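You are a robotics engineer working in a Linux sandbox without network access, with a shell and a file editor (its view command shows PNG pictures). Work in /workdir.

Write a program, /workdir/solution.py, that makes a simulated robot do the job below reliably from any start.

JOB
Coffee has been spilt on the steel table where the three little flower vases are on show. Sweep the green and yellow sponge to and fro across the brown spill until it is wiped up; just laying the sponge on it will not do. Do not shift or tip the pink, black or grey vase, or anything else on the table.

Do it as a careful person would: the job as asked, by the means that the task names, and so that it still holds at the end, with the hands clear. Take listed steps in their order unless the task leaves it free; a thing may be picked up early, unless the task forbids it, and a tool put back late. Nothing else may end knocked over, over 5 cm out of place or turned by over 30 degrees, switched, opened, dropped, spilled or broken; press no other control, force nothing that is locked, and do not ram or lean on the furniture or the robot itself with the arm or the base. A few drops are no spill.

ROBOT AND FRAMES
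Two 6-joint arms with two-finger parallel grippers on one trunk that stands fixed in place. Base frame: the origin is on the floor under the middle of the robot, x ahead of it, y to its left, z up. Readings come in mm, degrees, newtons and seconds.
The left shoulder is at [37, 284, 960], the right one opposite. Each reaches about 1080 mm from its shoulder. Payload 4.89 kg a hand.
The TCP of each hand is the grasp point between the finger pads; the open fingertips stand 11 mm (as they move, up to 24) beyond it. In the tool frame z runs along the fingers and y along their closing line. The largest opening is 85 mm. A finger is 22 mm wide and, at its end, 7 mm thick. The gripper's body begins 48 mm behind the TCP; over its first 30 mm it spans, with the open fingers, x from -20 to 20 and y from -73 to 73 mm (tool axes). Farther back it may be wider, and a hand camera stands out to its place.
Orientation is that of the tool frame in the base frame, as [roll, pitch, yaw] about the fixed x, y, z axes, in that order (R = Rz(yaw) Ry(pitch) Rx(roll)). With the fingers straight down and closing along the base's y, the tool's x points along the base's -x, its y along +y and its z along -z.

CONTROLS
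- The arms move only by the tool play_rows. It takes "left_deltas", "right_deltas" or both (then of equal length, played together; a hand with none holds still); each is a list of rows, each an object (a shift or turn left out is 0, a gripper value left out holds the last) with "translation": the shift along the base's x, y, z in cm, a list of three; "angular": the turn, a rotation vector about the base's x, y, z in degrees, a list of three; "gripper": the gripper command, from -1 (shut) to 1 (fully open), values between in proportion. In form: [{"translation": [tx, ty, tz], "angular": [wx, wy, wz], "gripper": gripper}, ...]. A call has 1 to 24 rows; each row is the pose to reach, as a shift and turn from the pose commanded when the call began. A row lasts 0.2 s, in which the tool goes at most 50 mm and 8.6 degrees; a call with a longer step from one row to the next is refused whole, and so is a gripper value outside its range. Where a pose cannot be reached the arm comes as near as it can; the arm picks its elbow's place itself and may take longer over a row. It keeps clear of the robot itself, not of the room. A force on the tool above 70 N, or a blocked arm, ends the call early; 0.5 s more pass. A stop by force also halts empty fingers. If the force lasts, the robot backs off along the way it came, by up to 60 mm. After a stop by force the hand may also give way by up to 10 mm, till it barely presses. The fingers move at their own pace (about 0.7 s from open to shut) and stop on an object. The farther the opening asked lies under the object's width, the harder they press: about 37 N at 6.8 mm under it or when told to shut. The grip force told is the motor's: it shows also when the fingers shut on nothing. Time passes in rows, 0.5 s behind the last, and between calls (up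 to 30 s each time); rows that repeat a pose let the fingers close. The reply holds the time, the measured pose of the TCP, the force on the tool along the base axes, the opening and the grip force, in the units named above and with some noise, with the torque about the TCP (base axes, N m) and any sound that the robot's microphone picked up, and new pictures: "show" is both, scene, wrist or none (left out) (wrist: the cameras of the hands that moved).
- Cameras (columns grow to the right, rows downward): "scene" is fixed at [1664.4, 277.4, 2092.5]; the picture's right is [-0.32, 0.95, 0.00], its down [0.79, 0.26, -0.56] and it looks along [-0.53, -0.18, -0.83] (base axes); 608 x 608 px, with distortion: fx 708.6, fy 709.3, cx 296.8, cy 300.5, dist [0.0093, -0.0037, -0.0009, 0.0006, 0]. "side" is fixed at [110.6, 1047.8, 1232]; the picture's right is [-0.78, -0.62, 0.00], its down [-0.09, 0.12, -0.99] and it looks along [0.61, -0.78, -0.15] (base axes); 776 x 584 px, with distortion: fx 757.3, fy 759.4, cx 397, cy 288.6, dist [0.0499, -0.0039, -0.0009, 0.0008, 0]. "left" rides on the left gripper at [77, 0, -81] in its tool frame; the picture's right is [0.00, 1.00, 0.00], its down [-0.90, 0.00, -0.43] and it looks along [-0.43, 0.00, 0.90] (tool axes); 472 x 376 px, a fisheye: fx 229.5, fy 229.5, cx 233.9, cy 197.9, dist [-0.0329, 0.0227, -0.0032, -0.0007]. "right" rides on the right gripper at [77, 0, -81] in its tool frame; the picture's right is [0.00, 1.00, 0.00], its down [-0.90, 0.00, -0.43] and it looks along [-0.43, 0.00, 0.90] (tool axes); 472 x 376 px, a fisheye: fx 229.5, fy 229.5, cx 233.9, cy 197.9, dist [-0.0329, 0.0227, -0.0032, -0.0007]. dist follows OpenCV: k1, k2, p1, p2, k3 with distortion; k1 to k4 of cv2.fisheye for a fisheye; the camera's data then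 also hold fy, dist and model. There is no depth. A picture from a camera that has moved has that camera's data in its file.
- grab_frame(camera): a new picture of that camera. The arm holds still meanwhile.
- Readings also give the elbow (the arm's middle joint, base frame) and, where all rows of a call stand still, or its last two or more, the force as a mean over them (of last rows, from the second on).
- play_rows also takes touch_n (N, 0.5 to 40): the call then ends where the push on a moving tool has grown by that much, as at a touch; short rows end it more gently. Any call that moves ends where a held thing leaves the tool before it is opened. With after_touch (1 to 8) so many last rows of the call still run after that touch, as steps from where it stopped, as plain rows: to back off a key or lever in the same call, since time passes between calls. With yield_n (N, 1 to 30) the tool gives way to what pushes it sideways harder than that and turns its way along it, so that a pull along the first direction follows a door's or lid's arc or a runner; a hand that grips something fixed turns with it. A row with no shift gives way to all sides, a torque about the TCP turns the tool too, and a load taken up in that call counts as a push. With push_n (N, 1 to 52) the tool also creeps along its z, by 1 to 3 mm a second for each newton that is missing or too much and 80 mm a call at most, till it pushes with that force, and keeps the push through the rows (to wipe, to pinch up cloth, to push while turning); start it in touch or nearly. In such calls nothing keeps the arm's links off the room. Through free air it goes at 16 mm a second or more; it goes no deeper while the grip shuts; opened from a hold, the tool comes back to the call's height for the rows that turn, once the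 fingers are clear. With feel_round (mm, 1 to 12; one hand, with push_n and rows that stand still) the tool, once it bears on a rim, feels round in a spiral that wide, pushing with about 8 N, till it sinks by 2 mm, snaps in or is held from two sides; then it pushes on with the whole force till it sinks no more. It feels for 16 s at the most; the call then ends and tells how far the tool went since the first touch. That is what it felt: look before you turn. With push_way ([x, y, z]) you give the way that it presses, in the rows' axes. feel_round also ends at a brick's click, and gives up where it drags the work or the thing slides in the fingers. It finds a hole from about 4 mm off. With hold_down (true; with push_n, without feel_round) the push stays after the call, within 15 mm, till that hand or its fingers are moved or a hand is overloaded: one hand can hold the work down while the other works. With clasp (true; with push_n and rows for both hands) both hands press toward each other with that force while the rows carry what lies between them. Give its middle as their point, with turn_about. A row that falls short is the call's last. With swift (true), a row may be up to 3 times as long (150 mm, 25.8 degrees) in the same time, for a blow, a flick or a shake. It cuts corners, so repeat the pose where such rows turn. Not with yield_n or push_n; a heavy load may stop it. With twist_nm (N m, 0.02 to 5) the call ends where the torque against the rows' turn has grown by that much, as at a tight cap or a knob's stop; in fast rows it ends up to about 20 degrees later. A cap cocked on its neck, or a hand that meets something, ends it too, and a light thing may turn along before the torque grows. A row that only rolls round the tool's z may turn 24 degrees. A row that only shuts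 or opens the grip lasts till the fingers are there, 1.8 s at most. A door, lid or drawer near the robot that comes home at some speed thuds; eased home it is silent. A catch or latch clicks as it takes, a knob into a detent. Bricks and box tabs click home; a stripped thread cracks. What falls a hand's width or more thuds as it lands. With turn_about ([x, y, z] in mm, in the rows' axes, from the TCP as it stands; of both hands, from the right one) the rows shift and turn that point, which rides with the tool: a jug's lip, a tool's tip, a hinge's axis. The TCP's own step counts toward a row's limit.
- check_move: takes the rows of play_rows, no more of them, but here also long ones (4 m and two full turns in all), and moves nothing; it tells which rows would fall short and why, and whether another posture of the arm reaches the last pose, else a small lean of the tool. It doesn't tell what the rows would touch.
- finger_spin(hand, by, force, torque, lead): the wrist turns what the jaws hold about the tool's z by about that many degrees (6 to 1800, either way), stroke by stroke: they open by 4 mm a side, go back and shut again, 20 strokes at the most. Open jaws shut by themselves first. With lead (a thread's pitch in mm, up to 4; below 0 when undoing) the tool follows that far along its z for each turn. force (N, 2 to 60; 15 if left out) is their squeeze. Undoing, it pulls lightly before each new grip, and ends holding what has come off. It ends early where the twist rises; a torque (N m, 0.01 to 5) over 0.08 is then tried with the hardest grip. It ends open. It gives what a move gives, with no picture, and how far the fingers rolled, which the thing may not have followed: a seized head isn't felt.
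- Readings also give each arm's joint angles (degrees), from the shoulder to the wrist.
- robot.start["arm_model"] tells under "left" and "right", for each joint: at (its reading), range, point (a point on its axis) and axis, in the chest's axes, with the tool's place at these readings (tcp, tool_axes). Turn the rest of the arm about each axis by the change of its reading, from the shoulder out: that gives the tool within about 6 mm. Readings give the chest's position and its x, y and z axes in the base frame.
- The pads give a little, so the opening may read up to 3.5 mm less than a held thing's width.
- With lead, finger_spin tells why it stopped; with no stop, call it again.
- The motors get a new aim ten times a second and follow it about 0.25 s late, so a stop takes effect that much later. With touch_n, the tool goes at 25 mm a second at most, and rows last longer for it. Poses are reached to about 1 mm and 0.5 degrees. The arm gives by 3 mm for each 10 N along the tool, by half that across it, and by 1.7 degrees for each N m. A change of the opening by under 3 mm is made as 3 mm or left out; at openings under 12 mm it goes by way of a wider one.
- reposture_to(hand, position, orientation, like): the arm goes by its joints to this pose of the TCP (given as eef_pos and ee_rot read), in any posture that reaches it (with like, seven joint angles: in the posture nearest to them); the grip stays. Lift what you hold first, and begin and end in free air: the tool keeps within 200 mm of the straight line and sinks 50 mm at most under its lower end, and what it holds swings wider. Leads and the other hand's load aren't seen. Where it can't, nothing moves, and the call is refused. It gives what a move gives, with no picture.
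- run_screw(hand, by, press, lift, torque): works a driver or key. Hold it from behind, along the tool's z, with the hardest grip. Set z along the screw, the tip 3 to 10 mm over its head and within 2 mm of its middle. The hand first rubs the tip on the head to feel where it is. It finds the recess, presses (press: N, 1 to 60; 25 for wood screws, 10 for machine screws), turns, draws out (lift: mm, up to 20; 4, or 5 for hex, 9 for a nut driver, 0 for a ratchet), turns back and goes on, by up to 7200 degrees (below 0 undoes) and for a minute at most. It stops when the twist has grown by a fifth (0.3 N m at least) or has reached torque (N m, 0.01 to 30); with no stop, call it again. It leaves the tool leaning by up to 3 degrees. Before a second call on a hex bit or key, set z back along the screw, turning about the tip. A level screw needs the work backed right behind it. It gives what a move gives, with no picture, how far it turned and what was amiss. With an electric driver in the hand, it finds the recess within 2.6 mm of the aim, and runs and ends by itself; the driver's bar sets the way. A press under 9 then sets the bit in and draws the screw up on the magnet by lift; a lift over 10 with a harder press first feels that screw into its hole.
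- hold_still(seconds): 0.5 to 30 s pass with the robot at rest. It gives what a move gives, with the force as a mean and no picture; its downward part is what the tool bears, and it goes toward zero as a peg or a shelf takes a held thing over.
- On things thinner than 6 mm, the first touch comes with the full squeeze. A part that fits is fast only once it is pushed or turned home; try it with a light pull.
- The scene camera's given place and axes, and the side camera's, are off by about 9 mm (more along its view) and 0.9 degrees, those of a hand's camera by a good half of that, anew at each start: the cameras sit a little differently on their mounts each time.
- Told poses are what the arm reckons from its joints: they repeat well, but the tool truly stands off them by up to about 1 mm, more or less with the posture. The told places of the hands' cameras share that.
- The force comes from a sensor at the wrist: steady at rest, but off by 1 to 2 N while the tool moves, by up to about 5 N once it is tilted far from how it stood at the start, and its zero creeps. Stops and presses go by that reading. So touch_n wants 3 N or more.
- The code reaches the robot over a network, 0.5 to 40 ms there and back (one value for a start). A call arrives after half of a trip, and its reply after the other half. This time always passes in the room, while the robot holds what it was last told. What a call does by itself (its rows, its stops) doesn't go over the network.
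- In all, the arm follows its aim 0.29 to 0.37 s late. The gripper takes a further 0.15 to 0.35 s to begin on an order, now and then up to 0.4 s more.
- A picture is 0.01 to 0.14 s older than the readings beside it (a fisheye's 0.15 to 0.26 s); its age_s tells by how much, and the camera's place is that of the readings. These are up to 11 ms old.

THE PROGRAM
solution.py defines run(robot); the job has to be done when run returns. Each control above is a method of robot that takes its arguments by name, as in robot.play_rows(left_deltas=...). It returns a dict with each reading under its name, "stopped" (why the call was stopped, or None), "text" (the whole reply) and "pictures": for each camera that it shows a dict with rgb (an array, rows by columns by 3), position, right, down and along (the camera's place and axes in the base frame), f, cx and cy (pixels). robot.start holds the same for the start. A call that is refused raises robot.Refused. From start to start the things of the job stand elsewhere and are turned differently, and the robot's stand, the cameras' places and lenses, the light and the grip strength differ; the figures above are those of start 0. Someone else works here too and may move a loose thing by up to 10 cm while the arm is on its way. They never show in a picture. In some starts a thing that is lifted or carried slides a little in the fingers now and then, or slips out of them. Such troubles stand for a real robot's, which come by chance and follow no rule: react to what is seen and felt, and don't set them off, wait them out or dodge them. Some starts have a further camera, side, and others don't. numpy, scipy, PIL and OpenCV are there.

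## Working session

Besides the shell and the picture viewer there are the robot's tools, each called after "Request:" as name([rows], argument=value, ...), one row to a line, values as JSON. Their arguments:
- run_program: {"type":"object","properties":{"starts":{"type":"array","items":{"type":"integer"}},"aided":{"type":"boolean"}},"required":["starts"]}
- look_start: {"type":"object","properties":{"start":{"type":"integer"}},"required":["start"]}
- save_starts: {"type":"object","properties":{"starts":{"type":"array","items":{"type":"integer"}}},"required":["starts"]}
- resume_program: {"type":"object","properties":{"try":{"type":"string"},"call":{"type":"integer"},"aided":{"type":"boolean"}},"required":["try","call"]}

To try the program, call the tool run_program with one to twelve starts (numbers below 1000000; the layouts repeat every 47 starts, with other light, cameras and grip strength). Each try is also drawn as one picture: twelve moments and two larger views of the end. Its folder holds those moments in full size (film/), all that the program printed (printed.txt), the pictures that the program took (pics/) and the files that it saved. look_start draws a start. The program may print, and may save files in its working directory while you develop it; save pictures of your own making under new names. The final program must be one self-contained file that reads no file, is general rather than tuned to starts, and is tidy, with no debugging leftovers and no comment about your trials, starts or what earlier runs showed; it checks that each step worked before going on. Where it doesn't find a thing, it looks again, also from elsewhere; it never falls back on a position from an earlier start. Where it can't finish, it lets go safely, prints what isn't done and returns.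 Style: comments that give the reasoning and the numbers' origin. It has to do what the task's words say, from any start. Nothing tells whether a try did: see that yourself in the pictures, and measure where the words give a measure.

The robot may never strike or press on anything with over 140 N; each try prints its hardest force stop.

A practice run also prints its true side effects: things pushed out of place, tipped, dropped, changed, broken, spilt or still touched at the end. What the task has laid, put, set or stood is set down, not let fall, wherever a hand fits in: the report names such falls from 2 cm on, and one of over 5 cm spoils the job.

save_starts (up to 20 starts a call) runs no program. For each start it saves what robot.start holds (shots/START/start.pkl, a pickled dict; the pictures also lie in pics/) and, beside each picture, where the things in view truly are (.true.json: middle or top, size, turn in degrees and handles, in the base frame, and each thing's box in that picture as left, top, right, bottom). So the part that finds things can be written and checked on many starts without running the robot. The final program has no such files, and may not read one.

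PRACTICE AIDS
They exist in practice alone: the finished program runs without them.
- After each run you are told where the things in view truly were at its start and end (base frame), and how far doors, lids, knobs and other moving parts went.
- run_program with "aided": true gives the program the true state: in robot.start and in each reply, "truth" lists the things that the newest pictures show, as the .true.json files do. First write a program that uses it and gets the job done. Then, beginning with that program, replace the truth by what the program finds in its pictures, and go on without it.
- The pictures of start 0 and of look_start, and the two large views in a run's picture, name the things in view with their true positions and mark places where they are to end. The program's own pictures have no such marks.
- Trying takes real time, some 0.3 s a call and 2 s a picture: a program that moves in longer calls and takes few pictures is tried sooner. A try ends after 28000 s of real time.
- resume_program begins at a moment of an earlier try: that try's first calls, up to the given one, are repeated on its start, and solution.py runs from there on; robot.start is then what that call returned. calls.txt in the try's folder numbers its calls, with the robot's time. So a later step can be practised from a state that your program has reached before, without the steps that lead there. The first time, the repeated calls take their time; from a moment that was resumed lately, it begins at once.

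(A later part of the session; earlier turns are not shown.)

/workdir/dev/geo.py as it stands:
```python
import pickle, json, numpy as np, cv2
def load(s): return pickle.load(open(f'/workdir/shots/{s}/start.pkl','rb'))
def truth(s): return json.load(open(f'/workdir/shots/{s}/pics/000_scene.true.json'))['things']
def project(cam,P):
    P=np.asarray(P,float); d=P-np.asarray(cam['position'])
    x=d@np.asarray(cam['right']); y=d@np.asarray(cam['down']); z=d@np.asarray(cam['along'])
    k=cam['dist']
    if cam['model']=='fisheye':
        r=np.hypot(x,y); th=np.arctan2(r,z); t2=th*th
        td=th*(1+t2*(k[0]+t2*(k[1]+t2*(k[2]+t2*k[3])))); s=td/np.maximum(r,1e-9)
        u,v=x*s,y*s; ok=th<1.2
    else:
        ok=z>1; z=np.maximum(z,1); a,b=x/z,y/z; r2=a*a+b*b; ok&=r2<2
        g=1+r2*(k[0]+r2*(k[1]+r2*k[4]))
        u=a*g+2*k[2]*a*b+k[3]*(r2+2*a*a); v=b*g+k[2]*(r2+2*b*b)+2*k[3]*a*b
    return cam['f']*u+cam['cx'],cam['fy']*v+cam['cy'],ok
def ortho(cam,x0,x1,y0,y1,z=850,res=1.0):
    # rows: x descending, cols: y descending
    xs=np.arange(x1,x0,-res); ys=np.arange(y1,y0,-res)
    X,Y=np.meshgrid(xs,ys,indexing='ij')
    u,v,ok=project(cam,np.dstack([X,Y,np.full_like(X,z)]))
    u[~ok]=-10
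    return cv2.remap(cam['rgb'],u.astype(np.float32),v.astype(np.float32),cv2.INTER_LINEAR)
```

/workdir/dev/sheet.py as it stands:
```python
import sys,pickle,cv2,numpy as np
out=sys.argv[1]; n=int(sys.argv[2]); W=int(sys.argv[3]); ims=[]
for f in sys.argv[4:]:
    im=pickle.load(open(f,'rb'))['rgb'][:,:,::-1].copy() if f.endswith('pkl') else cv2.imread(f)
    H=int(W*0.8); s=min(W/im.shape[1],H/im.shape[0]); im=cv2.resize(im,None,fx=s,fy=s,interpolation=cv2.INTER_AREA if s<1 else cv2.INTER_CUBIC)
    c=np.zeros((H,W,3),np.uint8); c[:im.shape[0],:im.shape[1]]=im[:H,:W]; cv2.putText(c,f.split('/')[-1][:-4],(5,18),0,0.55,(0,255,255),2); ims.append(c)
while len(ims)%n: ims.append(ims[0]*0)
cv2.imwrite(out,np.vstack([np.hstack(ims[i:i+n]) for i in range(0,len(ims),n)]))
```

Request:
run_program(starts=[15], aided=true)

```text
start 15: the program ran to its end; ended at 66 s after 46 calls; force stops 0; side effects: sponge is still touched; picture: runs/005_start15/film.png
truly, at the start (base frame, mm): sponge middle [723.0, -8.0, 866.0]; bud vase middle [1083.0, 150.0, 917.0], turned 0.0 degrees; bud vase middle [1327.0, 70.0, 892.0], turned 0.0 degrees; bud vase middle [1346.0, 280.0, 925.0], turned 0.0 degrees; saucepan lid middle [950.0, 467.0, 965.0], turned 90.0 degrees; saucepan middle [950.0, 550.0, 899.0], turned 90.0 degrees
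truly, at the end (base frame, mm): sponge middle [986.0, -86.0, 866.0]; bud vase middle [1083.0, 150.0, 917.0], turned 0.0 degrees; bud vase middle [1327.0, 70.0, 892.0], turned 0.0 degrees; bud vase middle [1346.0, 280.0, 925.0], turned 0.0 degrees; chilli sauce bottle middle [1141.0, -70.0, 908.0], turned 0.0 degrees; bottle cap middle [1141.0, -70.0, 961.0], turned 0.0 degrees; ceramic pot middle [1153.0, -265.0, 902.0], turned 80.0 degrees; dahlia middle [1110.0, 138.0, 952.0], turned -1.0 degrees; marigold middle [1325.0, 67.0, 914.0], turned 0.0 degrees; ginger powder jar middle [1251.0, 210.0, 901.0], turned -30.0 degrees; jar lid middle [1251.0, 210.0, 949.0], turned -30.0 degrees; large tray middle [1163.0, -475.0, 858.0], turned 0.0 degrees
, [800.0, 124.0, 971.0], [815.0, 183.0, 946.0]], 976.0)
 t 33.6 cmd [893. 140. 906.] pos [892.6, 139.7, 906.1] rot [179.8, 41.9, 164.7] F [-0.7, -0.8, -1.0] M [0.1, -0.17, 0.11] gap 45.2 5.1 stop None
 t 34.9 cmd [893. 140. 876.] pos [893.1, 139.8, 878.9] rot [179.7, 42.4, 164.7] F [-0.1, -1.4, 4.3] M [0.16, -0.03, 0.11] gap 45.5 7.2 stop None
sweep t 39.4 cmd [893. -80. 876.] pos [893.2, -79.4, 878.5] rot [179.6, 42.2, 164.7] F [0.4, -0.6, 3.1] M [0.27, 0.0, 0.18] gap 45.5 6.9 stop None
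away t 41.8 cmd [743. 170. 976.] pos [742.4, 169.7, 976.2] rot [179.8, 42.2, 164.7] F [0.4, -1.6, -0.4] M [0.21, 0.03, 0.11] gap 45.2 5.6 stop None
   sponge ([765.0, 164.0, 959.0], [[732.0, 204.0, 948.0], [716.0, 145.0, 948.0], [800.0, 123.0, 972.0], [815.0, 182.0, 946.0]], 977.0)
 t 44.2 cmd [893. -80. 906.] pos [892.4, -80.2, 906.2] rot [179.7, 41.9, 164.7] F [0.2, -1.1, -0.3] M [0.15, 0.02, 0.07] gap 45.2 5.4 stop None
 t 45.5 cmd [893. -80. 876.] pos [892.5, -79.9, 879.1] rot [179.8, 42.3, 164.8] F [0.3, -1.7, 3.8] M [0.21, 0.01, 0.13] gap 45.5 6.8 stop None
sweep t 50.4 cmd [963.  90. 876.] pos [962.5, 88.6, 878.0] rot [-180.0, 42.3, 164.8] F [0.8, -3.1, 3.4] M [0.14, 0.01, 0.08] gap 45.5 6.8 stop None
away t 52.6 cmd [743. 170. 976.] pos [742.4, 169.5, 975.8] rot [179.8, 42.2, 164.7] F [0.7, -1.6, -1.3] M [0.19, -0.01, 0.11] gap 45.2 5.2 stop None
   sponge ([765.0, 163.0, 959.0], [[732.0, 204.0, 948.0], [716.0, 145.0, 948.0], [801.0, 123.0, 971.0], [816.0, 182.0, 946.0]], 977.0)
 t 54.8 cmd [963.  90. 906.] pos [962.7, 90.2, 905.2] rot [179.8, 41.9, 164.7] F [0.5, -2.0, -0.2] M [0.25, 0.05, 0.15] gap 45.2 5.9 stop None
 t 56.1 cmd [963.  90. 876.] pos [962.7, 90.2, 878.6] rot [179.8, 42.3, 164.7] F [0.7, -2.2, 4.2] M [0.26, 0.06, 0.2] gap 45.5 7.1 stop None
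sweep t 59.8 cmd [963. -80. 876.] pos [962.6, -78.9, 878.6] rot [179.7, 42.3, 164.7] F [0.9, -0.1, 2.6] M [0.24, -0.02, 0.14] gap 45.5 6.5 stop None
away t 62.5 cmd [743. 170. 976.] pos [742.5, 169.5, 976.0] rot [179.8, 42.2, 164.7] F [0.6, -2.4, -1.5] M [0.27, -0.05, 0.19] gap 45.2 5.4 stop None
   sponge ([765.0, 164.0, 959.0], [[732.0, 204.0, 948.0], [717.0, 145.0, 948.0], [801.0, 123.0, 971.0], [816.0, 182.0, 946.0]], 977.0)
 t 65.0 cmd [963. -80. 906.] pos [962.3, -80.3, 906.0] rot [179.8, 41.8, 164.9] F [0.5, -2.2, -0.7] M [0.25, 0.01, 0.17] gap 45.2 5.8 stop None
 t 66.3 cmd [963. -80. 876.] pos [962.7, -79.9, 879.0] rot [179.9, 42.3, 164.9] F [-0.3, -1.7, 4.2] M [0.22, 0.01, 0.16] gap 45.5 6.0 stop None
```

```bash
cd /workdir/runs; cd $(ls -d * | tail -1); pwd; cut -c1-230 printed.txt; cat > /workdir/dev/orth.py <<'E'
import sys; sys.path.insert(0,'/workdir/dev')
from geo import *
x,y=float(sys.argv[1]),float(sys.argv[2])
for f in sys.argv[3:]:
    cam=pickle.load(open(f,'rb')); im=ortho(cam,x-160,x+160,y-200,y+200,res=0.85)[:,:,::-1]
    cv2.imwrite(f[:-4]+'_o.png',im)
E
python3 /workdir/dev/orth.py 953 30 c*_scene.pkl; python3 /workdir/dev/sheet.py /workdir/dev/s.png 4 400 a*.pkl b*.pkl c0_left.pkl c3_left.pkl c*_o.png
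```

```text
/workdir/runs/005_start15
pre t 3.1 cmd [703.7  -2.6 948. ] pos [703.4, -2.8, 948.5] rot [-179.8, 42.1, 164.4] F [0.7, -1.3, 0.5] M [0.19, 0.11, 0.09] gap 85.3 0.1 stop None
down t 4.7 cmd [703.7  -2.6 878. ] pos [703.7, -2.9, 877.6] rot [-179.7, 42.0, 164.4] F [0.6, -1.7, 0.0] M [0.21, 0.04, 0.14] gap 85.3 0.1 stop None
shut t 6.2 cmd [703.7  -2.6 878. ] pos [703.2, -2.9, 878.4] rot [-179.7, 42.0, 164.4] F [0.5, -1.0, 1.5] M [0.15, 0.07, 0.08] gap 57.7 3.9 stop None
hold t 7.5 cmd [703.7  -2.6 878. ] pos [703.2, -2.9, 878.3] rot [-179.7, 42.0, 164.4] F [0.3, -1.0, 1.5] M [0.16, 0.05, 0.1] gap 57.7 3.6 stop None
   sponge ([724.0, -9.0, 866.0], [[689.0, 32.0, 853.0], [673.0, -25.0, 853.0], [759.0, -49.0, 879.0], [775.0, 9.0, 853.0]], 882.0)
shut t 8.8 cmd [703.7  -2.6 878. ] pos [703.1, -2.7, 879.3] rot [-179.7, 42.0, 164.4] F [0.4, -1.5, 2.3] M [0.21, 0.08, 0.13] gap 49.6 5.7 stop None
hold t 10.1 cmd [703.7  -2.6 878. ] pos [703.1, -2.7, 879.2] rot [-179.7, 42.0, 164.4] F [0.4, -1.2, 2.0] M [0.17, 0.05, 0.1] gap 49.6 5.9 stop None
   sponge ([724.0, -9.0, 866.0], [[690.0, 32.0, 854.0], [674.0, -25.0, 854.0], [760.0, -50.0, 879.0], [775.0, 9.0, 853.0]], 882.0)
shut t 12.5 cmd [703.7  -2.6 878. ] pos [703.2, -2.6, 879.5] rot [179.9, 42.0, 164.1] F [0.3, -1.7, 2.4] M [0.2, 0.02, 0.13] gap 46.4 6.5 stop None
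hold t 13.8 cmd [703.7  -2.6 878. ] pos [703.0, -2.7, 879.6] rot [179.7, 42.0, 164.0] F [-0.1, -1.7, 2.5] M [0.21, -0.01, 0.15] gap 45.5 6.6 stop None
   sponge ([725.0, -9.0, 866.0], [[691.0, 31.0, 854.0], [675.0, -25.0, 854.0], [760.0, -50.0, 853.0], [776.0, 9.0, 853.0]], 882.0)
up t 14.9 cmd [703.7  -2.6 908. ] pos [703.1, -2.6, 907.6] rot [179.7, 41.9, 164.0] F [0.3, -2.1, -0.9] M [0.23, -0.05, 0.15] gap 45.2 5.5 stop None
   sponge ([725.0, -9.0, 891.0], [[692.0, 32.0, 880.0], [676.0, -27.0, 879.0], [760.0, -50.0, 878.0], [776.0, 9.0, 879.0]], 908.0)
over t 16.9 cmd [893. -80. 908.] pos [892.3, -79.9, 908.2] rot [179.7, 41.9, 164.7] F [0.1, -1.6, -0.4] M [0.19, -0.03, 0.11] gap 45.2 5.6 stop None
dz4 t 18.5 cmd [893. -80. 882.] pos [893.0, -79.8, 882.5] rot [179.8, 42.1, 164.7] F [1.2, -2.1, 1.5] M [0.24, 0.13, 0.16] gap 45.2 5.6 stop None
dz2 t 20.0 cmd [893. -80. 880.] pos [892.9, -79.6, 881.0] rot [179.8, 42.1, 164.7] F [1.1, -2.2, 2.6] M [0.25, 0.1, 0.16] gap 45.5 7.0 stop None
dz0 t 21.5 cmd [893. -80. 878.] pos [892.5, -79.8, 879.6] rot [179.8, 42.2, 164.7] F [1.1, -1.9, 3.3] M [0.2, 0.04, 0.13] gap 45.5 6.5 stop None
dz-2 t 23.0 cmd [893. -80. 876.] pos [892.5, -80.2, 878.5] rot [179.8, 42.3, 164.8] F [1.2, -2.0, 4.4] M [0.21, 0.0, 0.15] gap 45.5 7.4 stop None
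dz-4 t 24.5 cmd [893. -80. 874.] pos [892.7, -80.0, 877.4] rot [179.8, 42.4, 164.8] F [1.7, -1.7, 5.9] M [0.21, 0.06, 0.14] gap 46.1 7.4 stop None
   sponge ([915.0, -86.0, 866.0], [[880.0, -47.0, 853.0], [866.0, -103.0, 853.0], [951.0, -127.0, 854.0], [966.0, -68.0, 854.0]], 882.0)
half t 27.2 cmd [893.  30. 876.] pos [892.3, 28.2, 877.8] rot [180.0, 42.3, 164.8] F [0.5, -4.3, 4.3] M [0.18, -0.04, 0.18] gap 45.5 6.9 stop None
   sponge ([915.0, 21.0, 866.0], [[878.0, 58.0, 867.0], [865.0, 4.0, 853.0], [950.0, -20.0, 854.0], [966.0, 39.0, 853.0]], 883.0)
sweep t 29.9 cmd [893. 140. 876.] pos [892.2, 138.9, 877.8] rot [180.0, 42.3, 164.8] F [0.8, -4.0, 4.5] M [0.13, 0.0, 0.13] gap 45.5 6.9 stop None
away t 31.8 cmd [743. 170. 976.] pos [742.8, 170.1, 975.3] rot [179.7, 42.2, 164.7] F [0.7, -1.8, -0.3] M [0.23, 0.06, 0.12] gap 45.2 5.4 stop None
   sponge ([765.0, 164.0, 959.0], [[732.0, 204.0, 947.0], [716.0, 145.0, 947.0], [800.0, 124.0, 971.0], [815.0, 183.0, 946.0]], 976.0)
 t 33.6 cmd [893. 140. 906.] pos [892.6, 139.7, 906.1] rot [179.8, 41.9, 164.7] F [-0.7, -0.8, -1.0] M [0.1, -0.17, 0.11] gap 45.2 5.1 stop None
 t 34.9 cmd [893. 140. 876.] pos [893.1, 139.8, 878.9] rot [179.7, 42.4, 164.7] F [-0.1, -1.4, 4.3] M [0.16, -0.03, 0.11] gap 45.5 7.2 stop None
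sweep t 39.4 cmd [893. -80. 876.] pos [893.2, -79.4, 878.5] rot [179.6, 42.2, 164.7] F [0.4, -0.6, 3.1] M [0.27, 0.0, 0.18] gap 45.5 6.9 stop None
away t 41.8 cmd [743. 170. 976.] pos [742.4, 169.7, 976.2] rot [179.8, 42.2, 164.7] F [0.4, -1.6, -0.4] M [0.21, 0.03, 0.11] gap 45.2 5.6 stop None
   sponge ([765.0, 164.0, 959.0], [[732.0, 204.0, 948.0], [716.0, 145.0, 948.0], [800.0, 123.0, 972.0], [815.0, 182.0, 946.0]], 977.0)
 t 44.2 cmd [893. -80. 906.] pos [892.4, -80.2, 906.2] rot [179.7, 41.9, 164.7] F [0.2, -1.1, -0.3] M [0.15, 0.02, 0.07] gap 45.2 5.4 stop None
 t 45.5 cmd [893. -80. 876.] pos [892.5, -79.9, 879.1] rot [179.8, 42.3, 164.8] F [0.3, -1.7, 3.8] M [0.21, 0.01, 0.13] gap 45.5 6.8 stop None
sweep t 50.4 cmd [963.  90. 876.] pos [962.5, 88.6, 878.0] rot [-180.0, 42.3, 164.8] F [0.8, -3.1, 3.4] M [0.14, 0.01, 0.08] gap 45.5 6.8 stop None
away t 52.6 cmd [743. 170. 976.] pos [742.4, 169.5, 975.8] rot [179.8, 42.2, 164.7] F [0.7, -1.6, -1.3] M [0.19, -0.01, 0.11] gap 45.2 5.2 stop None
   sponge ([765.0, 163.0, 959.0], [[732.0, 204.0, 948.0], [716.0, 145.0, 948.0], [801.0, 123.0, 971.0], [816.0, 182.0, 946.0]], 977.0)
 t 54.8 cmd [963.  90. 906.] pos [962.7, 90.2, 905.2] rot [179.8, 41.9, 164.7] F [0.5, -2.0, -0.2] M [0.25, 0.05, 0.15] gap 45.2 5.9 stop None
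 t 56.1 cmd [963.  90. 876.] pos [962.7, 90.2, 878.6] rot [179.8, 42.3, 164.7] F [0.7, -2.2, 4.2] M [0.26, 0.06, 0.2] gap 45.5 7.1 stop None
sweep t 59.8 cmd [963. -80. 876.] pos [962.6, -78.9, 878.6] rot [179.7, 42.3, 164.7] F [0.9, -0.1, 2.6] M [0.24, -0.02, 0.14] gap 45.5 6.5 stop None
away t 62.5 cmd [743. 170. 976.] pos [742.5, 169.5, 976.0] rot [179.8, 42.2, 164.7] F [0.6, -2.4, -1.5] M [0.27, -0.05, 0.19] gap 45.2 5.4 stop None
   sponge ([765.0, 164.0, 959.0], [[732.0, 204.0, 948.0], [717.0, 145.0, 948.0], [801.0, 123.0, 971.0], [816.0, 182.0, 946.0]], 977.0)
 t 65.0 cmd [963. -80. 906.] pos [962.3, -80.3, 906.0] rot [179.8, 41.8, 164.9] F [0.5, -2.2, -0.7] M [0.25, 0.01, 0.17] gap 45.2 5.8 stop None
 t 66.3 cmd [963. -80. 876.] pos [962.7, -79.9, 879.0] rot [179.9, 42.3, 164.9] F [-0.3, -1.7, 4.2] M [0.22, 0.01, 0.16] gap 45.5 6.0 stop None
```

View /workdir/dev/s.png

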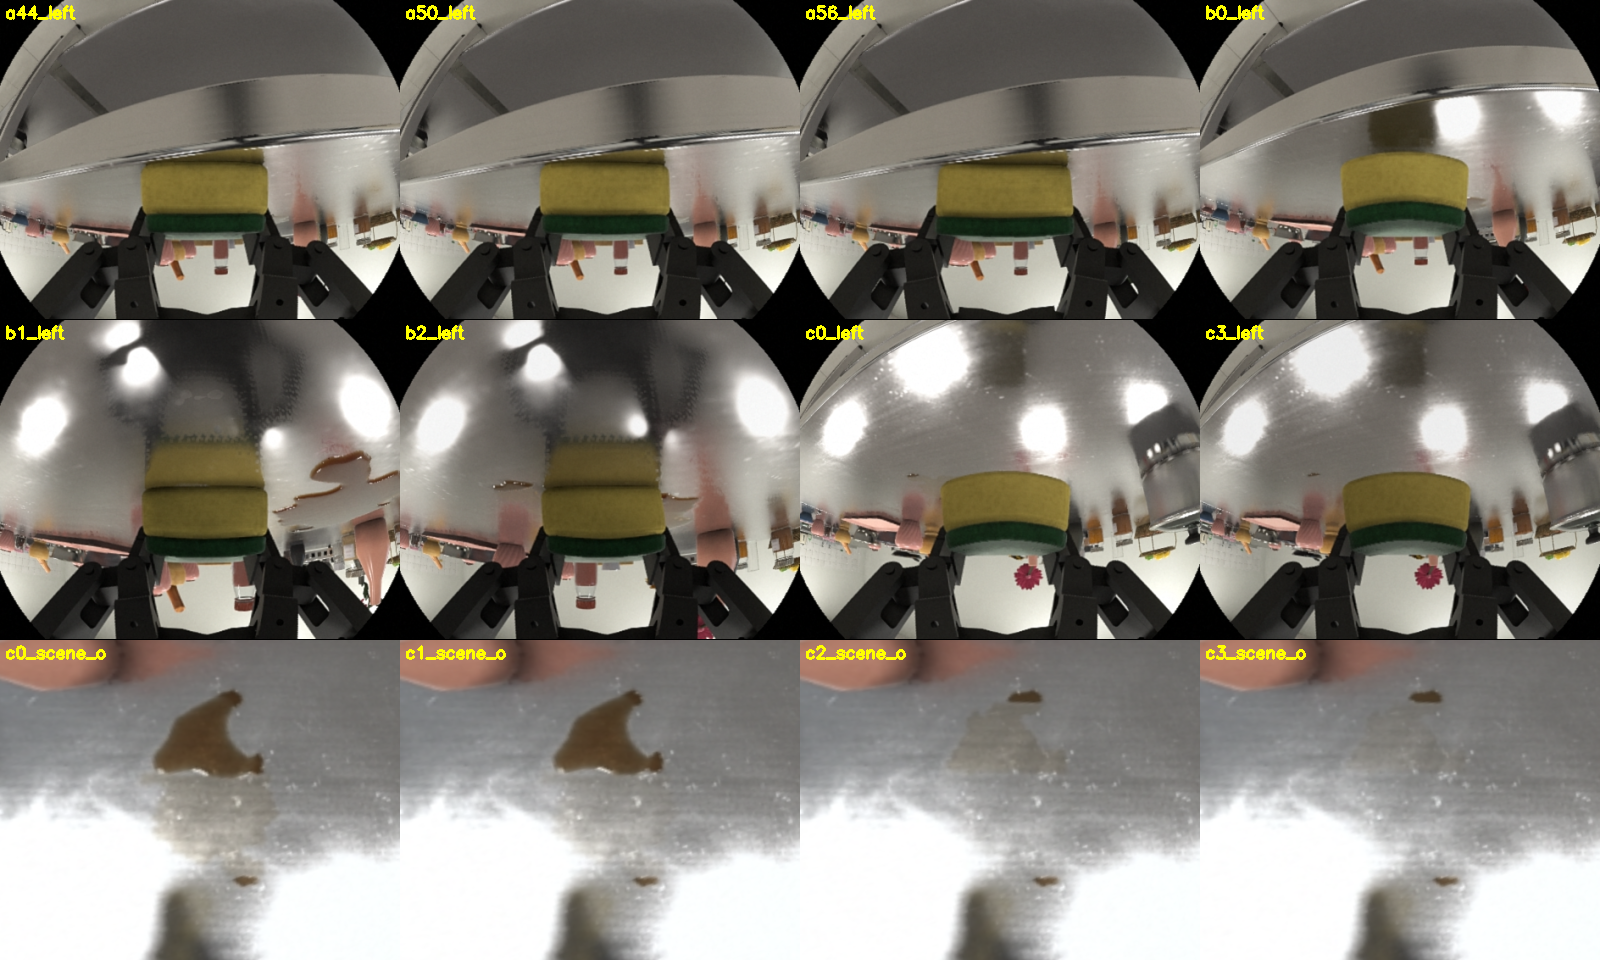

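```bash
cd /workdir/dev; cat > col.py <<'E'
from geo import *
def balanced(rgb):
    im=cv2.GaussianBlur(rgb,(0,0),0.8).astype(np.float32)
    hi,lo=im.max(2),im.min(2)
    g=(hi>50)&(hi<220)&(hi-lo<0.25*hi)
    ratio=np.median(im[g]/im[g].mean(1,keepdims=True),0)
    return im/ratio,ratio
tiles=[]
for s in (0,5,7,18,27,28,31,33,35,37,44,38):
    d=load(s); t=truth(s); v=[a for a in t if a['name']=='bud vase'][0]['centre']
    col=[]
    for c in ('scene','left','right'):
        cam=dict(d['pictures'][c]); im,ratio=balanced(cam['rgb']); cam['rgb']=im
        o=ortho(cam,v[0]-420,v[0]+180,v[1]-320,v[1]+100,res=2.5)
        hsv=cv2.cvtColor(o/255,cv2.COLOR_RGB2HSV); h,sa,va=cv2.split(hsv)
        show=np.clip(o,0,255).astype(np.uint8)[:,:,::-1].copy()
        m=np.zeros_like(show)
        m[(sa>0.25)&(va>0.1)]=(255,0,0)
        m[(sa>0.25)&(va>0.1)&(h>17)&(h<42)]=(0,140,255)
        m[(sa>0.12)&(sa<=0.25)&(va>0.1)&(h>17)&(h<55)]=(0,70,120)
        m[(sa>0.25)&(va>0.1)&(h>90)&(h<170)]=(0,255,0)
        col+= [show,m]
    tiles.append(np.vstack(col))
cv2.imwrite('s.png',np.hstack(tiles))
E
python3 col.py
```

```text
(no output)
```

View /workdir/dev/s.png

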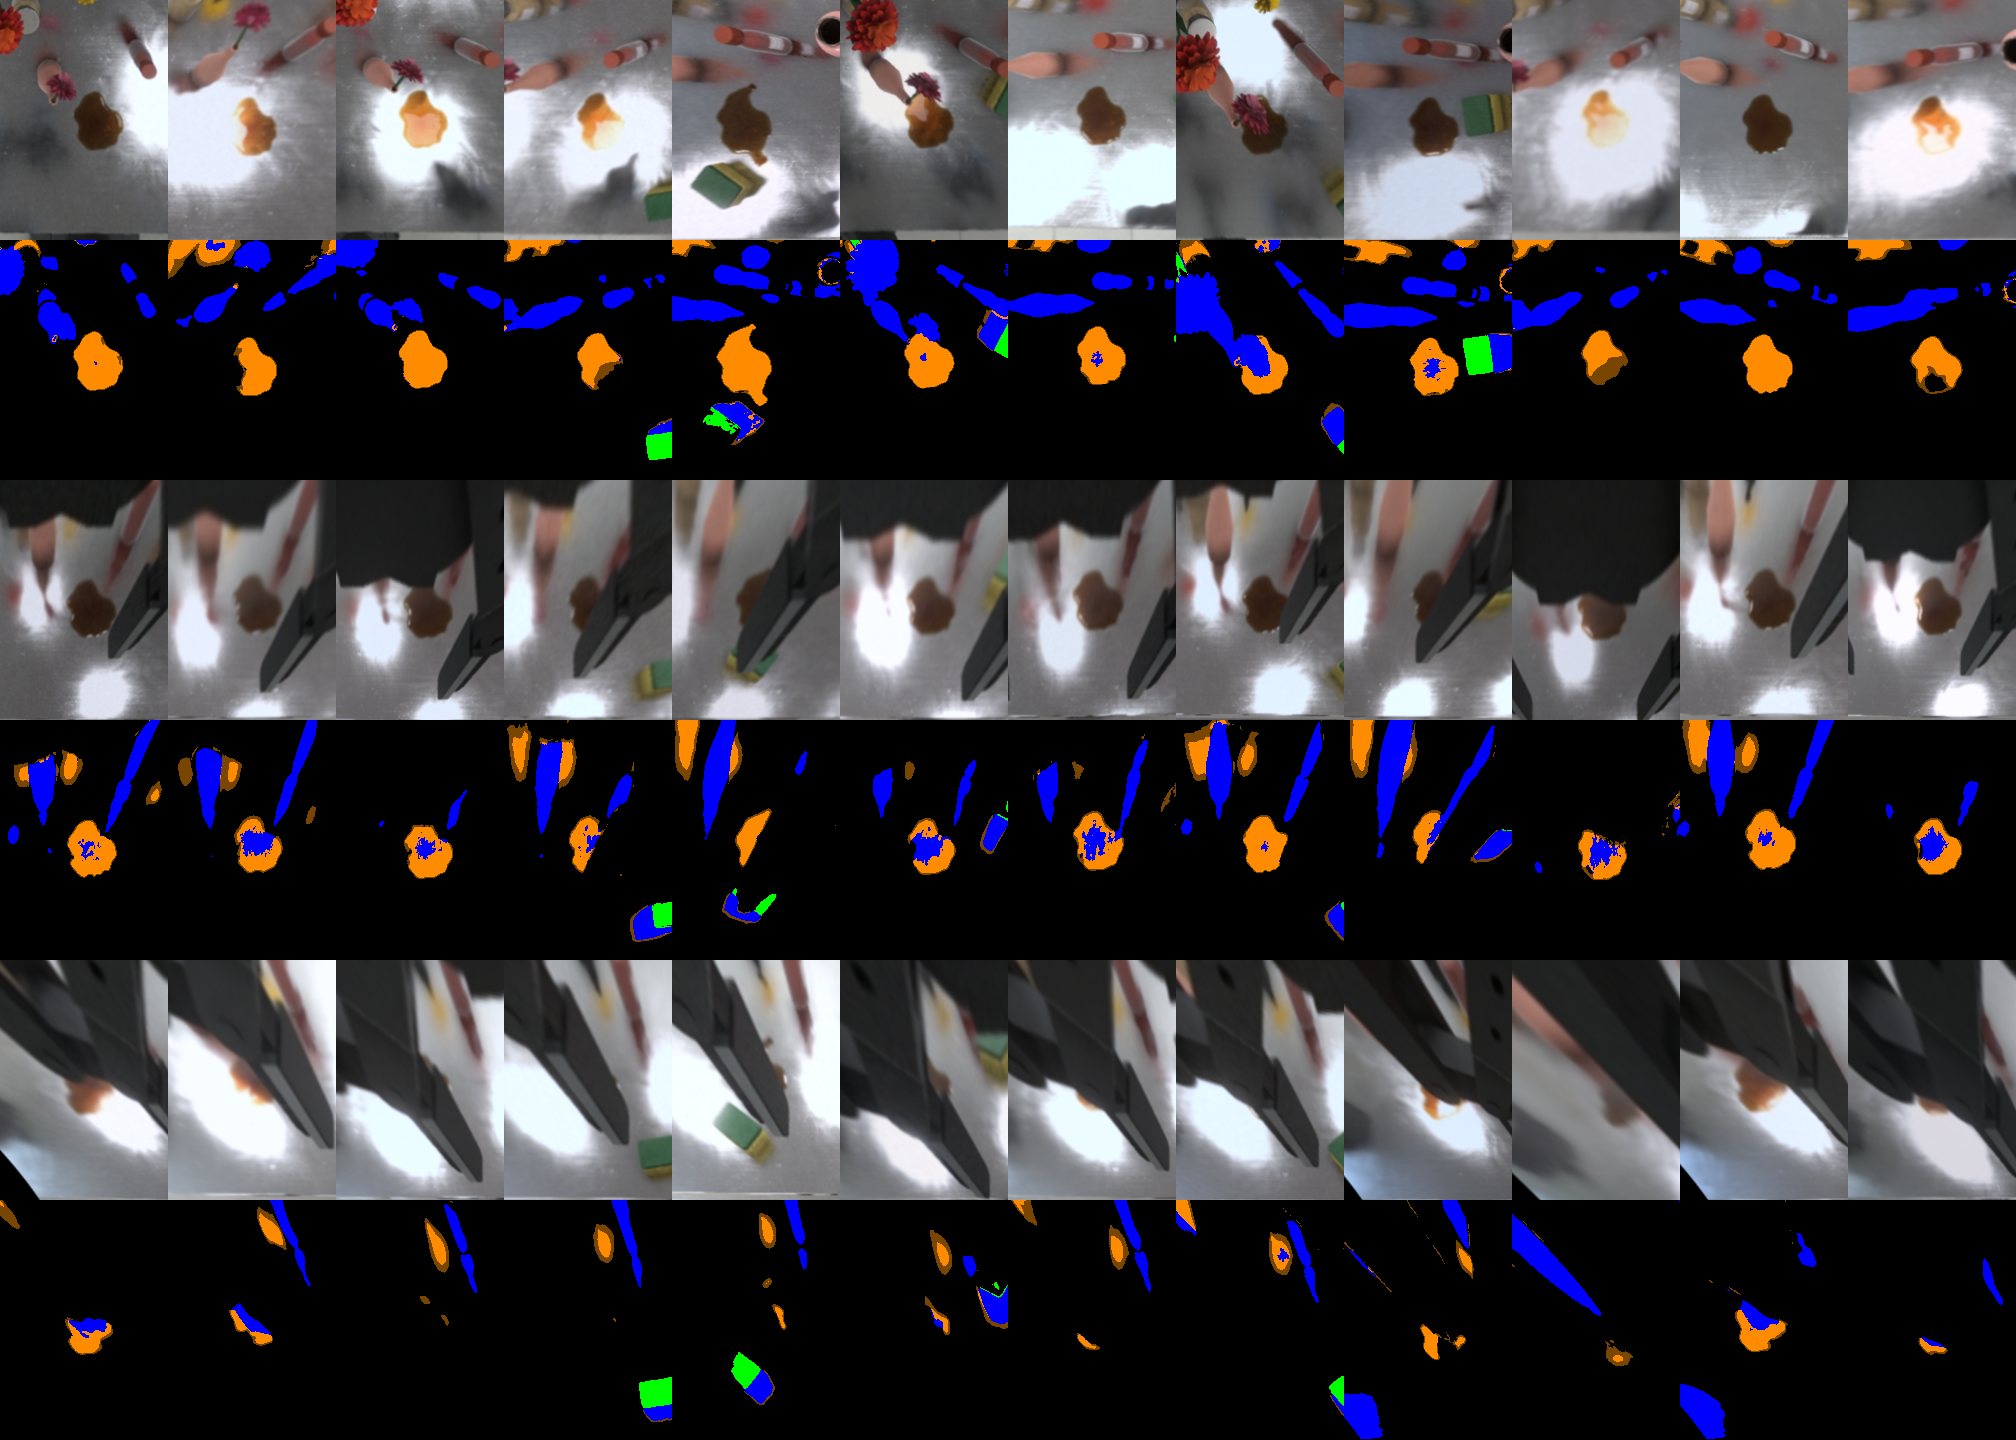

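Create /workdir/dev/main.py:
```python
"""Wipe spilt coffee off the steel table with the sponge, and put the sponge back.

The spill may lie at the very end of the arms' reach, so the nearer arm wipes with its
hand leaning far forward.  Where that arm cannot take the sponge as it lies, one of the
arms first sets it on a free spot.  After each wipe the sponge is laid down and the
table is looked over again, until no coffee is seen.

Units: mm, degrees, newtons; base frame.  A "place" is the sponge's (x, y, yaw), with yaw
the heading of its long side.
"""
from collections import namedtuple
from itertools import product

import cv2
import numpy as np
from scipy import ndimage
from scipy.optimize import least_squares
from scipy.spatial.transform import Rotation

# ---- The things -----------------------------------------------------------------------
TABLE_GUESS = 850.0        # worktop height to begin with; the first grip feels the true one
LENGTH, WIDTH, THICK = 90.0, 60.0, 32.0     # the kitchen sponge
SCOURER = 7.0              # thickness of its green top layer

# ---- The hand (from the robot's description) --------------------------------------------
OPEN = 85.0
TIP_OPEN, TIP_HOLDING = 11.0, 21.6   # fingertips beyond the TCP: open, and at the gap HOLD
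FINGER_HALF = 11.0
CAMERA = np.array([77.0, 0.0, -81.0])

# The foam gives about 0.4 N per mm.  15 mm of squeeze hold it with 6 N and leave its
# underside flat; a full squeeze would fold it double.
HOLD = 44.0
HOLD_FORCE = 2.5           # less grip force than this means that the fingers are empty
TIP_CLEARANCE = 4.5        # fingertips over the table while they hold the sponge
HOVER = 70.0               # over the grip: the camera still has the whole sponge in view
CARRY = 25.0               # carried low, so that a slip is no fall
TRAVEL = 170.0             # empty hands cross the table above bottles, pots and vases

# A grip: the hand leans forward by pitch and sideways by lean, and takes the sponge across
# its width, `back` behind its middle.  Leaning gains reach; at 45 degrees the camera, which
# hangs under the hand, still clears the table.
Grip = namedtuple("Grip", "pitch back lean")
WIPING_GRIP = Grip(45.0, 22.0, 0.0)
CARRYING_GRIPS = [Grip(*g) for g in product((0, 15, 30, 45), (0, 12, 22), (0, -6, 6, -12, 12))]

# ---- Wiping -----------------------------------------------------------------------------
PRESS = 5.0                # N: lays the foam flat, and is well within what the grip holds
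GIVE = 1.3                 # mm that foam and arm together give for each newton
LANE_SPACING = 35.0        # under half the sponge's length, so that the lanes overlap twice
MARGIN = 32.0              # wiped beyond the outline, since a disturbed puddle creeps
KEEP_OFF = 20.0            # from other things; thrice the hand cameras' error on the table
STROKE_STEP = 14.0         # mm a row, 70 mm/s: the foam soaks the coffee up, not pushes it
SPECK = 12.0               # mm2, some five pixels: smaller brown marks are camera grain
ROUNDS = 8                 # of wiping and looking
ATTEMPTS = 8               # at getting hold of the sponge or bringing it somewhere


class Unfinished(Exception):
    """The job cannot be taken any further."""


class LostHold(Exception):
    """The sponge is not, or no longer, properly in the fingers."""


# ======================================================================================
# Geometry
# ======================================================================================
def unit(heading):
    return np.array([np.cos(np.radians(heading)), np.sin(np.radians(heading))])


def heading_of(vector):
    return float(np.degrees(np.arctan2(vector[1], vector[0])))


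def wrapped(angle, period=360.0):
    return (angle + period / 2) % period - period / 2


def hand_axes(yaw, pitch=0.0, lean=0.0):
    """Tool axes: fingers down, leaning by pitch toward yaw, the camera trailing."""
    turn = Rotation.from_euler("ZXY", [yaw, lean, -pitch], degrees=True)
    return turn.as_matrix() @ np.diag([-1.0, 1.0, -1.0])


def tip_drop(axes, tip, gap):
    """How far the lowest corner of the fingertips lies under the TCP."""
    return np.abs(axes[2]) @ [FINGER_HALF, gap / 2 + 7.0, tip]


def sponge_points(place, spacing=10.0):
    """Points all over the sponge's footprint."""
    along, across = np.meshgrid(np.linspace(-LENGTH / 2, LENGTH / 2, int(LENGTH / spacing) + 1),
                                np.linspace(-WIDTH / 2, WIDTH / 2, int(WIDTH / spacing) + 1))
    return (place[:2] + along.reshape(-1, 1) * unit(place[2])
            + across.reshape(-1, 1) * unit(place[2] + 90))


def beyond_sponge(points, place, corner=5.0):
    """Signed distance of points from the sponge's outline, a rectangle with round corners."""
    offset = points[..., :2] - place[:2]
    out = np.stack([np.abs(offset @ unit(place[2])) - LENGTH / 2 + corner,
                    np.abs(offset @ unit(place[2] + 90)) - WIDTH / 2 + corner], -1)
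    return np.linalg.norm(np.maximum(out, 0), axis=-1) + np.minimum(out.max(-1), 0) - corner


class Grid:
    """Square cells on the table."""

    def __init__(self, low, high, cell):
        self.low, self.cell = np.asarray(low, float), cell
        xs, ys = (np.arange(a, b, cell) for a, b in zip(low, high))
        self.points = np.dstack(np.meshgrid(xs, ys, indexing="ij"))

    def at_height(self, z):
        return np.dstack([self.points, np.full(self.points.shape[:2], z)])

    def distance_to(self, mask):
        if not mask.any():
            return np.full(mask.shape, 1e3)
        return ndimage.distance_transform_edt(~mask) * self.cell

    def read(self, values, points):
        index = ((np.atleast_2d(points)[:, :2] - self.low) / self.cell).T
        return ndimage.map_coordinates(values, index, order=1, mode="nearest")


# ======================================================================================
# Seeing
# ======================================================================================
class View:
    """One picture, white-balanced, with its camera model."""

    def __init__(self, picture):
        self.picture = picture
        self.position = np.array(picture["position"], float)
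        self.axes = np.array([picture["right"], picture["down"], picture["along"]], float)
        self.on_hand = picture.get("model") == "fisheye"
        self.dist = np.array(picture.get("dist", np.zeros(5)), float)
        self.focal = np.array([picture["f"], picture.get("fy", picture["f"])], float)
        self.centre = np.array([picture["cx"], picture["cy"]], float)
        # Steel, floor and walls are about neutral, so their median gives the colour cast.
        rgb = cv2.GaussianBlur(np.asarray(picture["rgb"]), (0, 0), 0.7).astype(np.float32)
        high, low = rgb.max(2), rgb.min(2)
        neutral = rgb[(high > 50) & (high < 220) & (high - low < 0.25 * high)]
        cast = np.median(neutral / neutral.mean(1, keepdims=True), 0) if len(neutral) else 1.0
        self.rgb = (rgb / cast).astype(np.float32)

    def project(self, points):
        """Pixels of points, and whether the camera has them in view."""
        x, y, z = np.moveaxis((points - self.position) @ self.axes.T, -1, 0)
        k = self.dist
        if self.on_hand:
            radius = np.maximum(np.hypot(x, y), 1e-9)
            angle = np.arctan2(radius, z)
            scale = angle * np.polyval([k[3], k[2], k[1], k[0], 1], angle ** 2) / radius
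            u, v = x * scale, y * scale
            seen = (angle < 1.0) & ~self.behind_fingers(x, y, z)    # 1 rad: the image circle
        else:
            a, b = x / np.maximum(z, 1), y / np.maximum(z, 1)
            r2 = np.minimum(a * a + b * b, 4.0)
            scale = np.polyval([k[4], k[1], k[0], 1], r2)
            u = a * scale + 2 * k[2] * a * b + k[3] * (r2 + 2 * a * a)
            v = b * scale + 2 * k[3] * a * b + k[2] * (r2 + 2 * b * b)
            seen = r2 < 2
        pixels = (np.stack([u, v], -1) * self.focal + self.centre).astype(np.float32)
        size = np.array(self.rgb.shape[1::-1]) - 1
        return pixels, seen & ((pixels >= 0) & (pixels <= size)).all(-1)

    @staticmethod
    def behind_fingers(x, y, z):
        """Whether rays (camera axes) meet the open gripper, tested in the fingers' near face."""
        inward, forward = 0.90 * y + 0.43 * z, -0.43 * y + 0.90 * z     # tool -x and z
        run = (CAMERA[0] - FINGER_HALF) / np.maximum(inward, 1e-6)
        depth, side = CAMERA[2] + run * forward, np.abs(run * x)
        return (depth < TIP_OPEN + 8) & ((side > 26) | (depth < -30))

    def rays(self, pixels):
        lens = np.array([[self.focal[0], 0, self.centre[0]], [0, self.focal[1], self.centre[1]],
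                         [0, 0, 1]])
        undistort = cv2.fisheye.undistortPoints if self.on_hand else cv2.undistortPoints
        flat = undistort(np.asarray(pixels, float).reshape(-1, 1, 2), lens, self.dist)[:, 0]
        return np.c_[flat, np.ones(len(flat))] @ self.axes

    def on_level(self, rays, z):
        return self.position + rays * ((z - self.position[2]) / np.minimum(rays[:, 2:], -1e-3))

    def colours(self, points):
        """Hue (degrees), saturation, brightness (0..1) and visibility of a grid of points."""
        pixels, seen = self.project(points)
        rgb = cv2.remap(self.rgb, pixels, None, cv2.INTER_LINEAR)
        return (*cv2.split(cv2.cvtColor(rgb / 255, cv2.COLOR_RGB2HSV)), seen)

    def green(self):
        """The scourer's pixels.  The index is 0.15 to 0.45 there, and 0 on steel and foam."""
        red, green, blue = cv2.split(self.rgb)
        mask = ((green - red) / (green + red + 20) > 0.07) & (green > blue + 2)
        return ndimage.binary_opening(mask, np.ones((2, 2)))

    def yellow(self):
        hue, saturation, _ = cv2.split(cv2.cvtColor(self.rgb / 255, cv2.COLOR_RGB2HSV))
        return (hue > 40) & (hue < 75) & (saturation > 0.3)


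def sponge_in(view, table):
    """The sponge's place in a picture, or None: a green patch with the scourer's outline."""
    top = table + THICK
    contours, _ = cv2.findContours(view.green().astype(np.uint8), cv2.RETR_EXTERNAL,
                                   cv2.CHAIN_APPROX_NONE)
    found = []
    for contour in contours:
        if len(contour) < 25:
            continue
        rays = view.rays(contour[::1 + len(contour) // 150, 0])
        outline = view.on_level(rays, top)[:, :2].astype(np.float32)
        middle, sides, angle = cv2.minAreaRect(outline)
        if not (0.7 * LENGTH < max(sides) < 1.6 * LENGTH and 0.6 * WIDTH < min(sides) < 1.7 * WIDTH
                and 300 < middle[0] < 1300 and abs(middle[1]) < 1200):
            continue

        def misfit(p):
            # The outline is that of the green layer's top or of its side.  The height may
            # give a little, which takes up the error of the camera's mount.
            upper, lower = (beyond_sponge(view.on_level(rays, top + p[3] - depth), p[:3])
                            for depth in (0.5, SCOURER))
            return np.append(np.minimum(upper, lower) + 0.5, p[3] / 2)

        fit = min((least_squares(misfit, [*middle, angle + turn, 0.0], loss="soft_l1")
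                   for turn in (0, 90)), key=lambda f: f.cost)
        error = np.percentile(np.abs(fit.fun), 80)
        pixel = np.linalg.norm(view.position - [*middle, top]) / view.focal[0]
        if error < 1.5 + 1.5 * pixel:
            found.append((error, fit.x[:3]))
    return min(found, key=lambda f: f[0])[1] if found else None


def coffee_in(view, points):
    """Which table points look like coffee, and which plainly like bare steel.

    Coffee is orange-brown (hue 17 to 42), from dark to nearly white in a lamp's glare; the
    pink and red things lie under that hue and the foam over it.  Deep coffee turns reddish,
    but only inside a brown rim, hence the filling.
    """
    hue, saturation, value, seen = view.colours(points)
    least = np.where(value > 0.85, 0.14, 0.24)
    brown = seen & (hue > 17) & (hue < 42) & (saturation > least) & (value > 0.08)
    brown = ndimage.binary_fill_holes(brown)
    return brown, seen & ~brown & (saturation < 0.12) & (value < 0.88)


def spill_in(view, table):
    """Middle of the largest compact brown patch within the arms' range, or None."""
    grid = Grid((400, -800), (1200, 800), 4.0)
    brown, _ = coffee_in(view, grid.at_height(table))
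    labels, count = ndimage.label(ndimage.binary_opening(brown, iterations=2))
    patches = [labels == i for i in range(1, count + 1)]
    # What stands up from the table (wood, jars) is drawn out to the grid's border.
    patches = [p for p in patches if p.sum() == p[3:-3, 3:-3].sum() and p.sum() * 16 > 1000]
    return grid.points[max(patches, key=np.sum)].mean(0) if patches else None


class Survey:
    """Where the coffee is and where things stand, from pictures taken from several sides.

    The steel mirrors everything, but a mirror image, like the top of a tall thing, falls
    elsewhere on the table for each camera.  Only what the views agree on is real.
    """

    def __init__(self, views, middle, table):
        self.fine = Grid(middle - 220, middle + 220, 1.5)
        points = self.fine.at_height(table)
        brown, bare = zip(*(coffee_in(view, points) for view in views))
        near = [self.fine.distance_to(b) < 8 for b in brown]       # the cameras differ by that
        votes = np.sum(near, 0)
        denials = np.sum([b & ~n for b, n in zip(bare, near)], 0)
        self.coffee = np.any(brown, 0) & (votes >= 2) & (votes > denials)
        labels, count = ndimage.label(self.coffee)
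        areas = np.bincount(labels.ravel()) * self.fine.cell ** 2
        self.coffee &= areas[labels] >= SPECK
        self.spots = self.fine.points[self.coffee]
        self.area = len(self.spots) * self.fine.cell ** 2

        # A thing stands where every view shows its colour at several heights.
        self.coarse = Grid(middle - (500, 800), middle + (300, 500), 4.0)
        levels = 0
        for height in range(10, 125, 10):
            points = self.coarse.at_height(table + height)
            shown, agreed = 0, True
            for view in views:
                hue, saturation, value, seen = view.colours(points)
                coloured = (saturation > 0.22) & (value > 0.1) & ((hue < 19) | (hue > 190))
                shown, agreed = shown + seen, agreed & (coloured | ~seen)
            levels = levels + (agreed & (shown >= 2))
        from_coffee = self.coarse.read(self.fine.distance_to(self.coffee), [0, 0])
        wet = self.fine.read(self.fine.distance_to(self.coffee),
                             self.coarse.points.reshape(-1, 2)).reshape(levels.shape) < 8
        self.things = (levels >= 3) & ~wet
        self.room = self.coarse.distance_to(self.things)

    def clearance(self, points):
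        return self.coarse.read(self.room, points).min()


def register(view, references, middle, table):
    """Shift of a fixed camera that lays its image of the spill on the hand cameras'.

    The fixed camera's mount puts it off by up to 40 mm on the table, several times as much
    as the hands' cameras, and near the spill that error is a plain shift.
    """
    grid = Grid(middle - 160, middle + 160, 2.0)
    own, *others = (coffee_in(v, grid.at_height(table))[0].astype(np.float32)
                    for v in (view, *references))
    border = 24
    match = cv2.matchTemplate(np.pad(own, border), np.mean(others, 0) - 0.1, cv2.TM_CCORR)
    best = np.array(np.unravel_index(match.argmax(), match.shape))
    return np.append((border - best) * grid.cell, 0.0)


# ======================================================================================
# Moving
# ======================================================================================
class Arm:
    """One arm: its reach, and moves to poses given in the base frame."""

    def __init__(self, robot, side):
        self.robot, self.side, self.reply = robot, side, robot.start
        self.mirror = np.array([1.0, 1.0 if side == "left" else -1.0, 1.0])
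        model = robot.start["arm_model"][side]
        joints = np.array(model["point"], float) + robot.start["chest position"]
        tcp = np.array(model["tcp"], float) + robot.start["chest position"]
        across = np.array(model["axis"][1], float)
        self.base = joints[0]
        in_plane = joints - np.outer(joints @ across, across)
        # Upper arm and forearm in line, less 5 mm, which keeps the elbow bent by 13 degrees.
        self.stretch = (np.linalg.norm(in_plane[3] - in_plane[1])
                        + np.linalg.norm(in_plane[4] - in_plane[3]) - 5.0)
        self.offset = abs((joints[5] - joints[0]) @ across)     # of the hand from the arm's plane
        self.wrist = abs((joints[6] - joints[5]) @ model["axis"][5])
        self.hand = abs((tcp - joints[5]) @ model["axis"][6])
        self.aim = self.pose()
        self.parked = False

    def read(self, name):
        return np.array(self.reply[f"{self.side}_{name}"], float)

    def pose(self):
        return (self.read("eef_pos"),
                Rotation.from_euler("xyz", self.read("ee_rot"), degrees=True).as_matrix())

    def heading_to(self, point):
        return heading_of(point[:2] - self.base[:2])

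    def forearm_end(self, position, axes):
        """Where the forearm ends with the tool in this pose (the arm's inverse kinematics)."""
        fingers = axes[:, 2] * self.mirror
        knuckle = (position - self.base) * self.mirror - self.hand * fingers
        radius = np.sqrt(max(knuckle[0] ** 2 + knuckle[1] ** 2 - self.offset ** 2, 1.0))
        plane = heading_of(knuckle) + heading_of((radius, self.offset))
        across = np.append(unit(plane + 90), 0.0)
        link = np.cross(fingers, across)
        end = knuckle + self.offset * across - self.wrist * link / np.linalg.norm(link)
        return self.base + end * self.mirror

    def spare(self, position, axes):
        """Reach left over in this pose; negative where the arm is too short."""
        return self.stretch - np.linalg.norm(self.forearm_end(position, axes) - self.base)

    def play(self, poses, gap=None, pressing=False, **options):
        """Play poses as rows.  Returns why the robot stopped early, or None.

        Rows count from the commanded pose.  In free air that is the measured one; under a
        load the arm gives way, so there the last aim is carried on.
        """
        for first in range(0, len(poses), 24):
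            position, axes = self.aim if pressing else self.pose()
            batch = poses[first:first + 24]
            rows = [{"translation": ((p - position) / 10).tolist(),
                     "angular": Rotation.from_matrix(a @ axes.T).as_rotvec(degrees=True).tolist()}
                    for p, a in batch]
            if gap is not None:
                rows = [dict(row, gripper=2 * gap / OPEN - 1) for row in rows]
            self.reply = self.robot.play_rows(**{f"{self.side}_deltas": rows}, **options)
            self.parked = False
            self.aim = self.pose() if self.reply["stopped"] else batch[-1]
            if self.reply["stopped"]:
                return self.reply["stopped"]
        return None

    def move(self, *targets, step=42.0, pressing=False, **options):
        """Go through the target poses in straight lines, at most `step` mm a row."""
        position, axes = self.aim if pressing else self.pose()
        poses = []
        for goal, goal_axes in targets:
            turn = Rotation.from_matrix(goal_axes @ axes.T).as_rotvec(degrees=True)
            count = int(np.ceil(max(np.linalg.norm(goal - position) / step,
                                    np.linalg.norm(turn) / min(7.5, step / 4), 0.5)))
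            poses += [(position + (goal - position) * i / count,
                       Rotation.from_rotvec(turn * i / count, degrees=True).as_matrix() @ axes)
                      for i in range(1, count + 1)]
            position, axes = goal, goal_axes
        return self.play(poses, pressing=pressing, **options)

    def rest(self, gap=None):
        """Stand still for a few rows: the fingers get there, and the force comes as a mean."""
        return self.play([self.aim] * 3, gap=gap, pressing=True)

    def raised(self, position, axes, z):
        """This pose at height z, drawn in toward the base as far as the reach demands."""
        position = np.append(position[:2], z)
        while self.spare(position, axes) < 0 and np.linalg.norm((position - self.base)[:2]) > 400:
            position[:2] -= 5 * unit(self.heading_to(position))
        return position, axes

    def look(self):
        return View(self.robot.grab_frame(camera=self.side)["pictures"][self.side])


# ======================================================================================
# The job
# ======================================================================================
class Job:
    def __init__(self, robot):
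        self.robot = robot
        self.arms = [Arm(robot, "left"), Arm(robot, "right")]
        self.table, self.table_felt = TABLE_GUESS, False
        self.place = None           # where the sponge lies, its yaw followed through all turns
        self.home = None            # where it lay when it was first taken
        self.holder = None          # the arm whose fingers are round it
        self.hold = None            # (grip, the hand's yaw less the sponge's, look of the hold)
        self.spill = None           # middle of the spill
        self.outline = None         # all points where coffee has been seen
        self.scene_shift = None
        self.survey = None
        self.wiped = False

    # ---- Empty hands ------------------------------------------------------------------
    def travel(self, arm, position, axes):
        """Bring the empty hand to a pose by way of the travel height; the other makes room."""
        for other in self.arms:
            if other is not arm:
                self.park(other)
        self.fly(arm, position, axes)

    def fly(self, arm, position, axes):
        here, here_axes = arm.pose()
        safe = self.table + TRAVEL
        way = [arm.raised(here, here_axes, safe)] if here[2] < safe - 10 else []
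        if position[2] < safe - 10:
            way.append(arm.raised(position, axes, safe))
        stopped = arm.move(*way, (position, axes), gap=OPEN)
        if stopped:
            raise Unfinished(f"the {arm.side} arm was stopped in free air ({stopped})")

    def park(self, arm):
        """Straight ahead of its own shoulder, short of the table and clear of the other arm."""
        if not arm.parked:
            self.fly(arm, np.array([arm.base[0] + 460, arm.base[1], self.table + 250]),
                     hand_axes(0))
            arm.parked = True

    def look_at(self, arm, point, height, slant, swing=0.0):
        """A picture of a point on the table, as steep as the reach allows but `slant` at least.

        The point is kept 16 degrees ahead of the fingers' line, mid-picture and clear of them.
        """
        yaw = arm.heading_to(point) + swing
        for slant in np.arange(slant, 66, 3.0):
            axes = hand_axes(yaw, max(slant - 16, 0))
            camera = axes @ CAMERA
            behind = (height + camera[2]) * np.tan(np.radians(slant))
            position = np.append(point[:2] - behind * unit(yaw) - camera[:2], self.table + height)
            if arm.spare(position, axes) > 5:
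                break
        self.travel(arm, *arm.raised(position, axes, position[2]))
        return arm.look()

    def fixed_view(self, name="scene"):
        return View(self.robot.grab_frame(camera=name)["pictures"][name])

    def search(self, detect, what):
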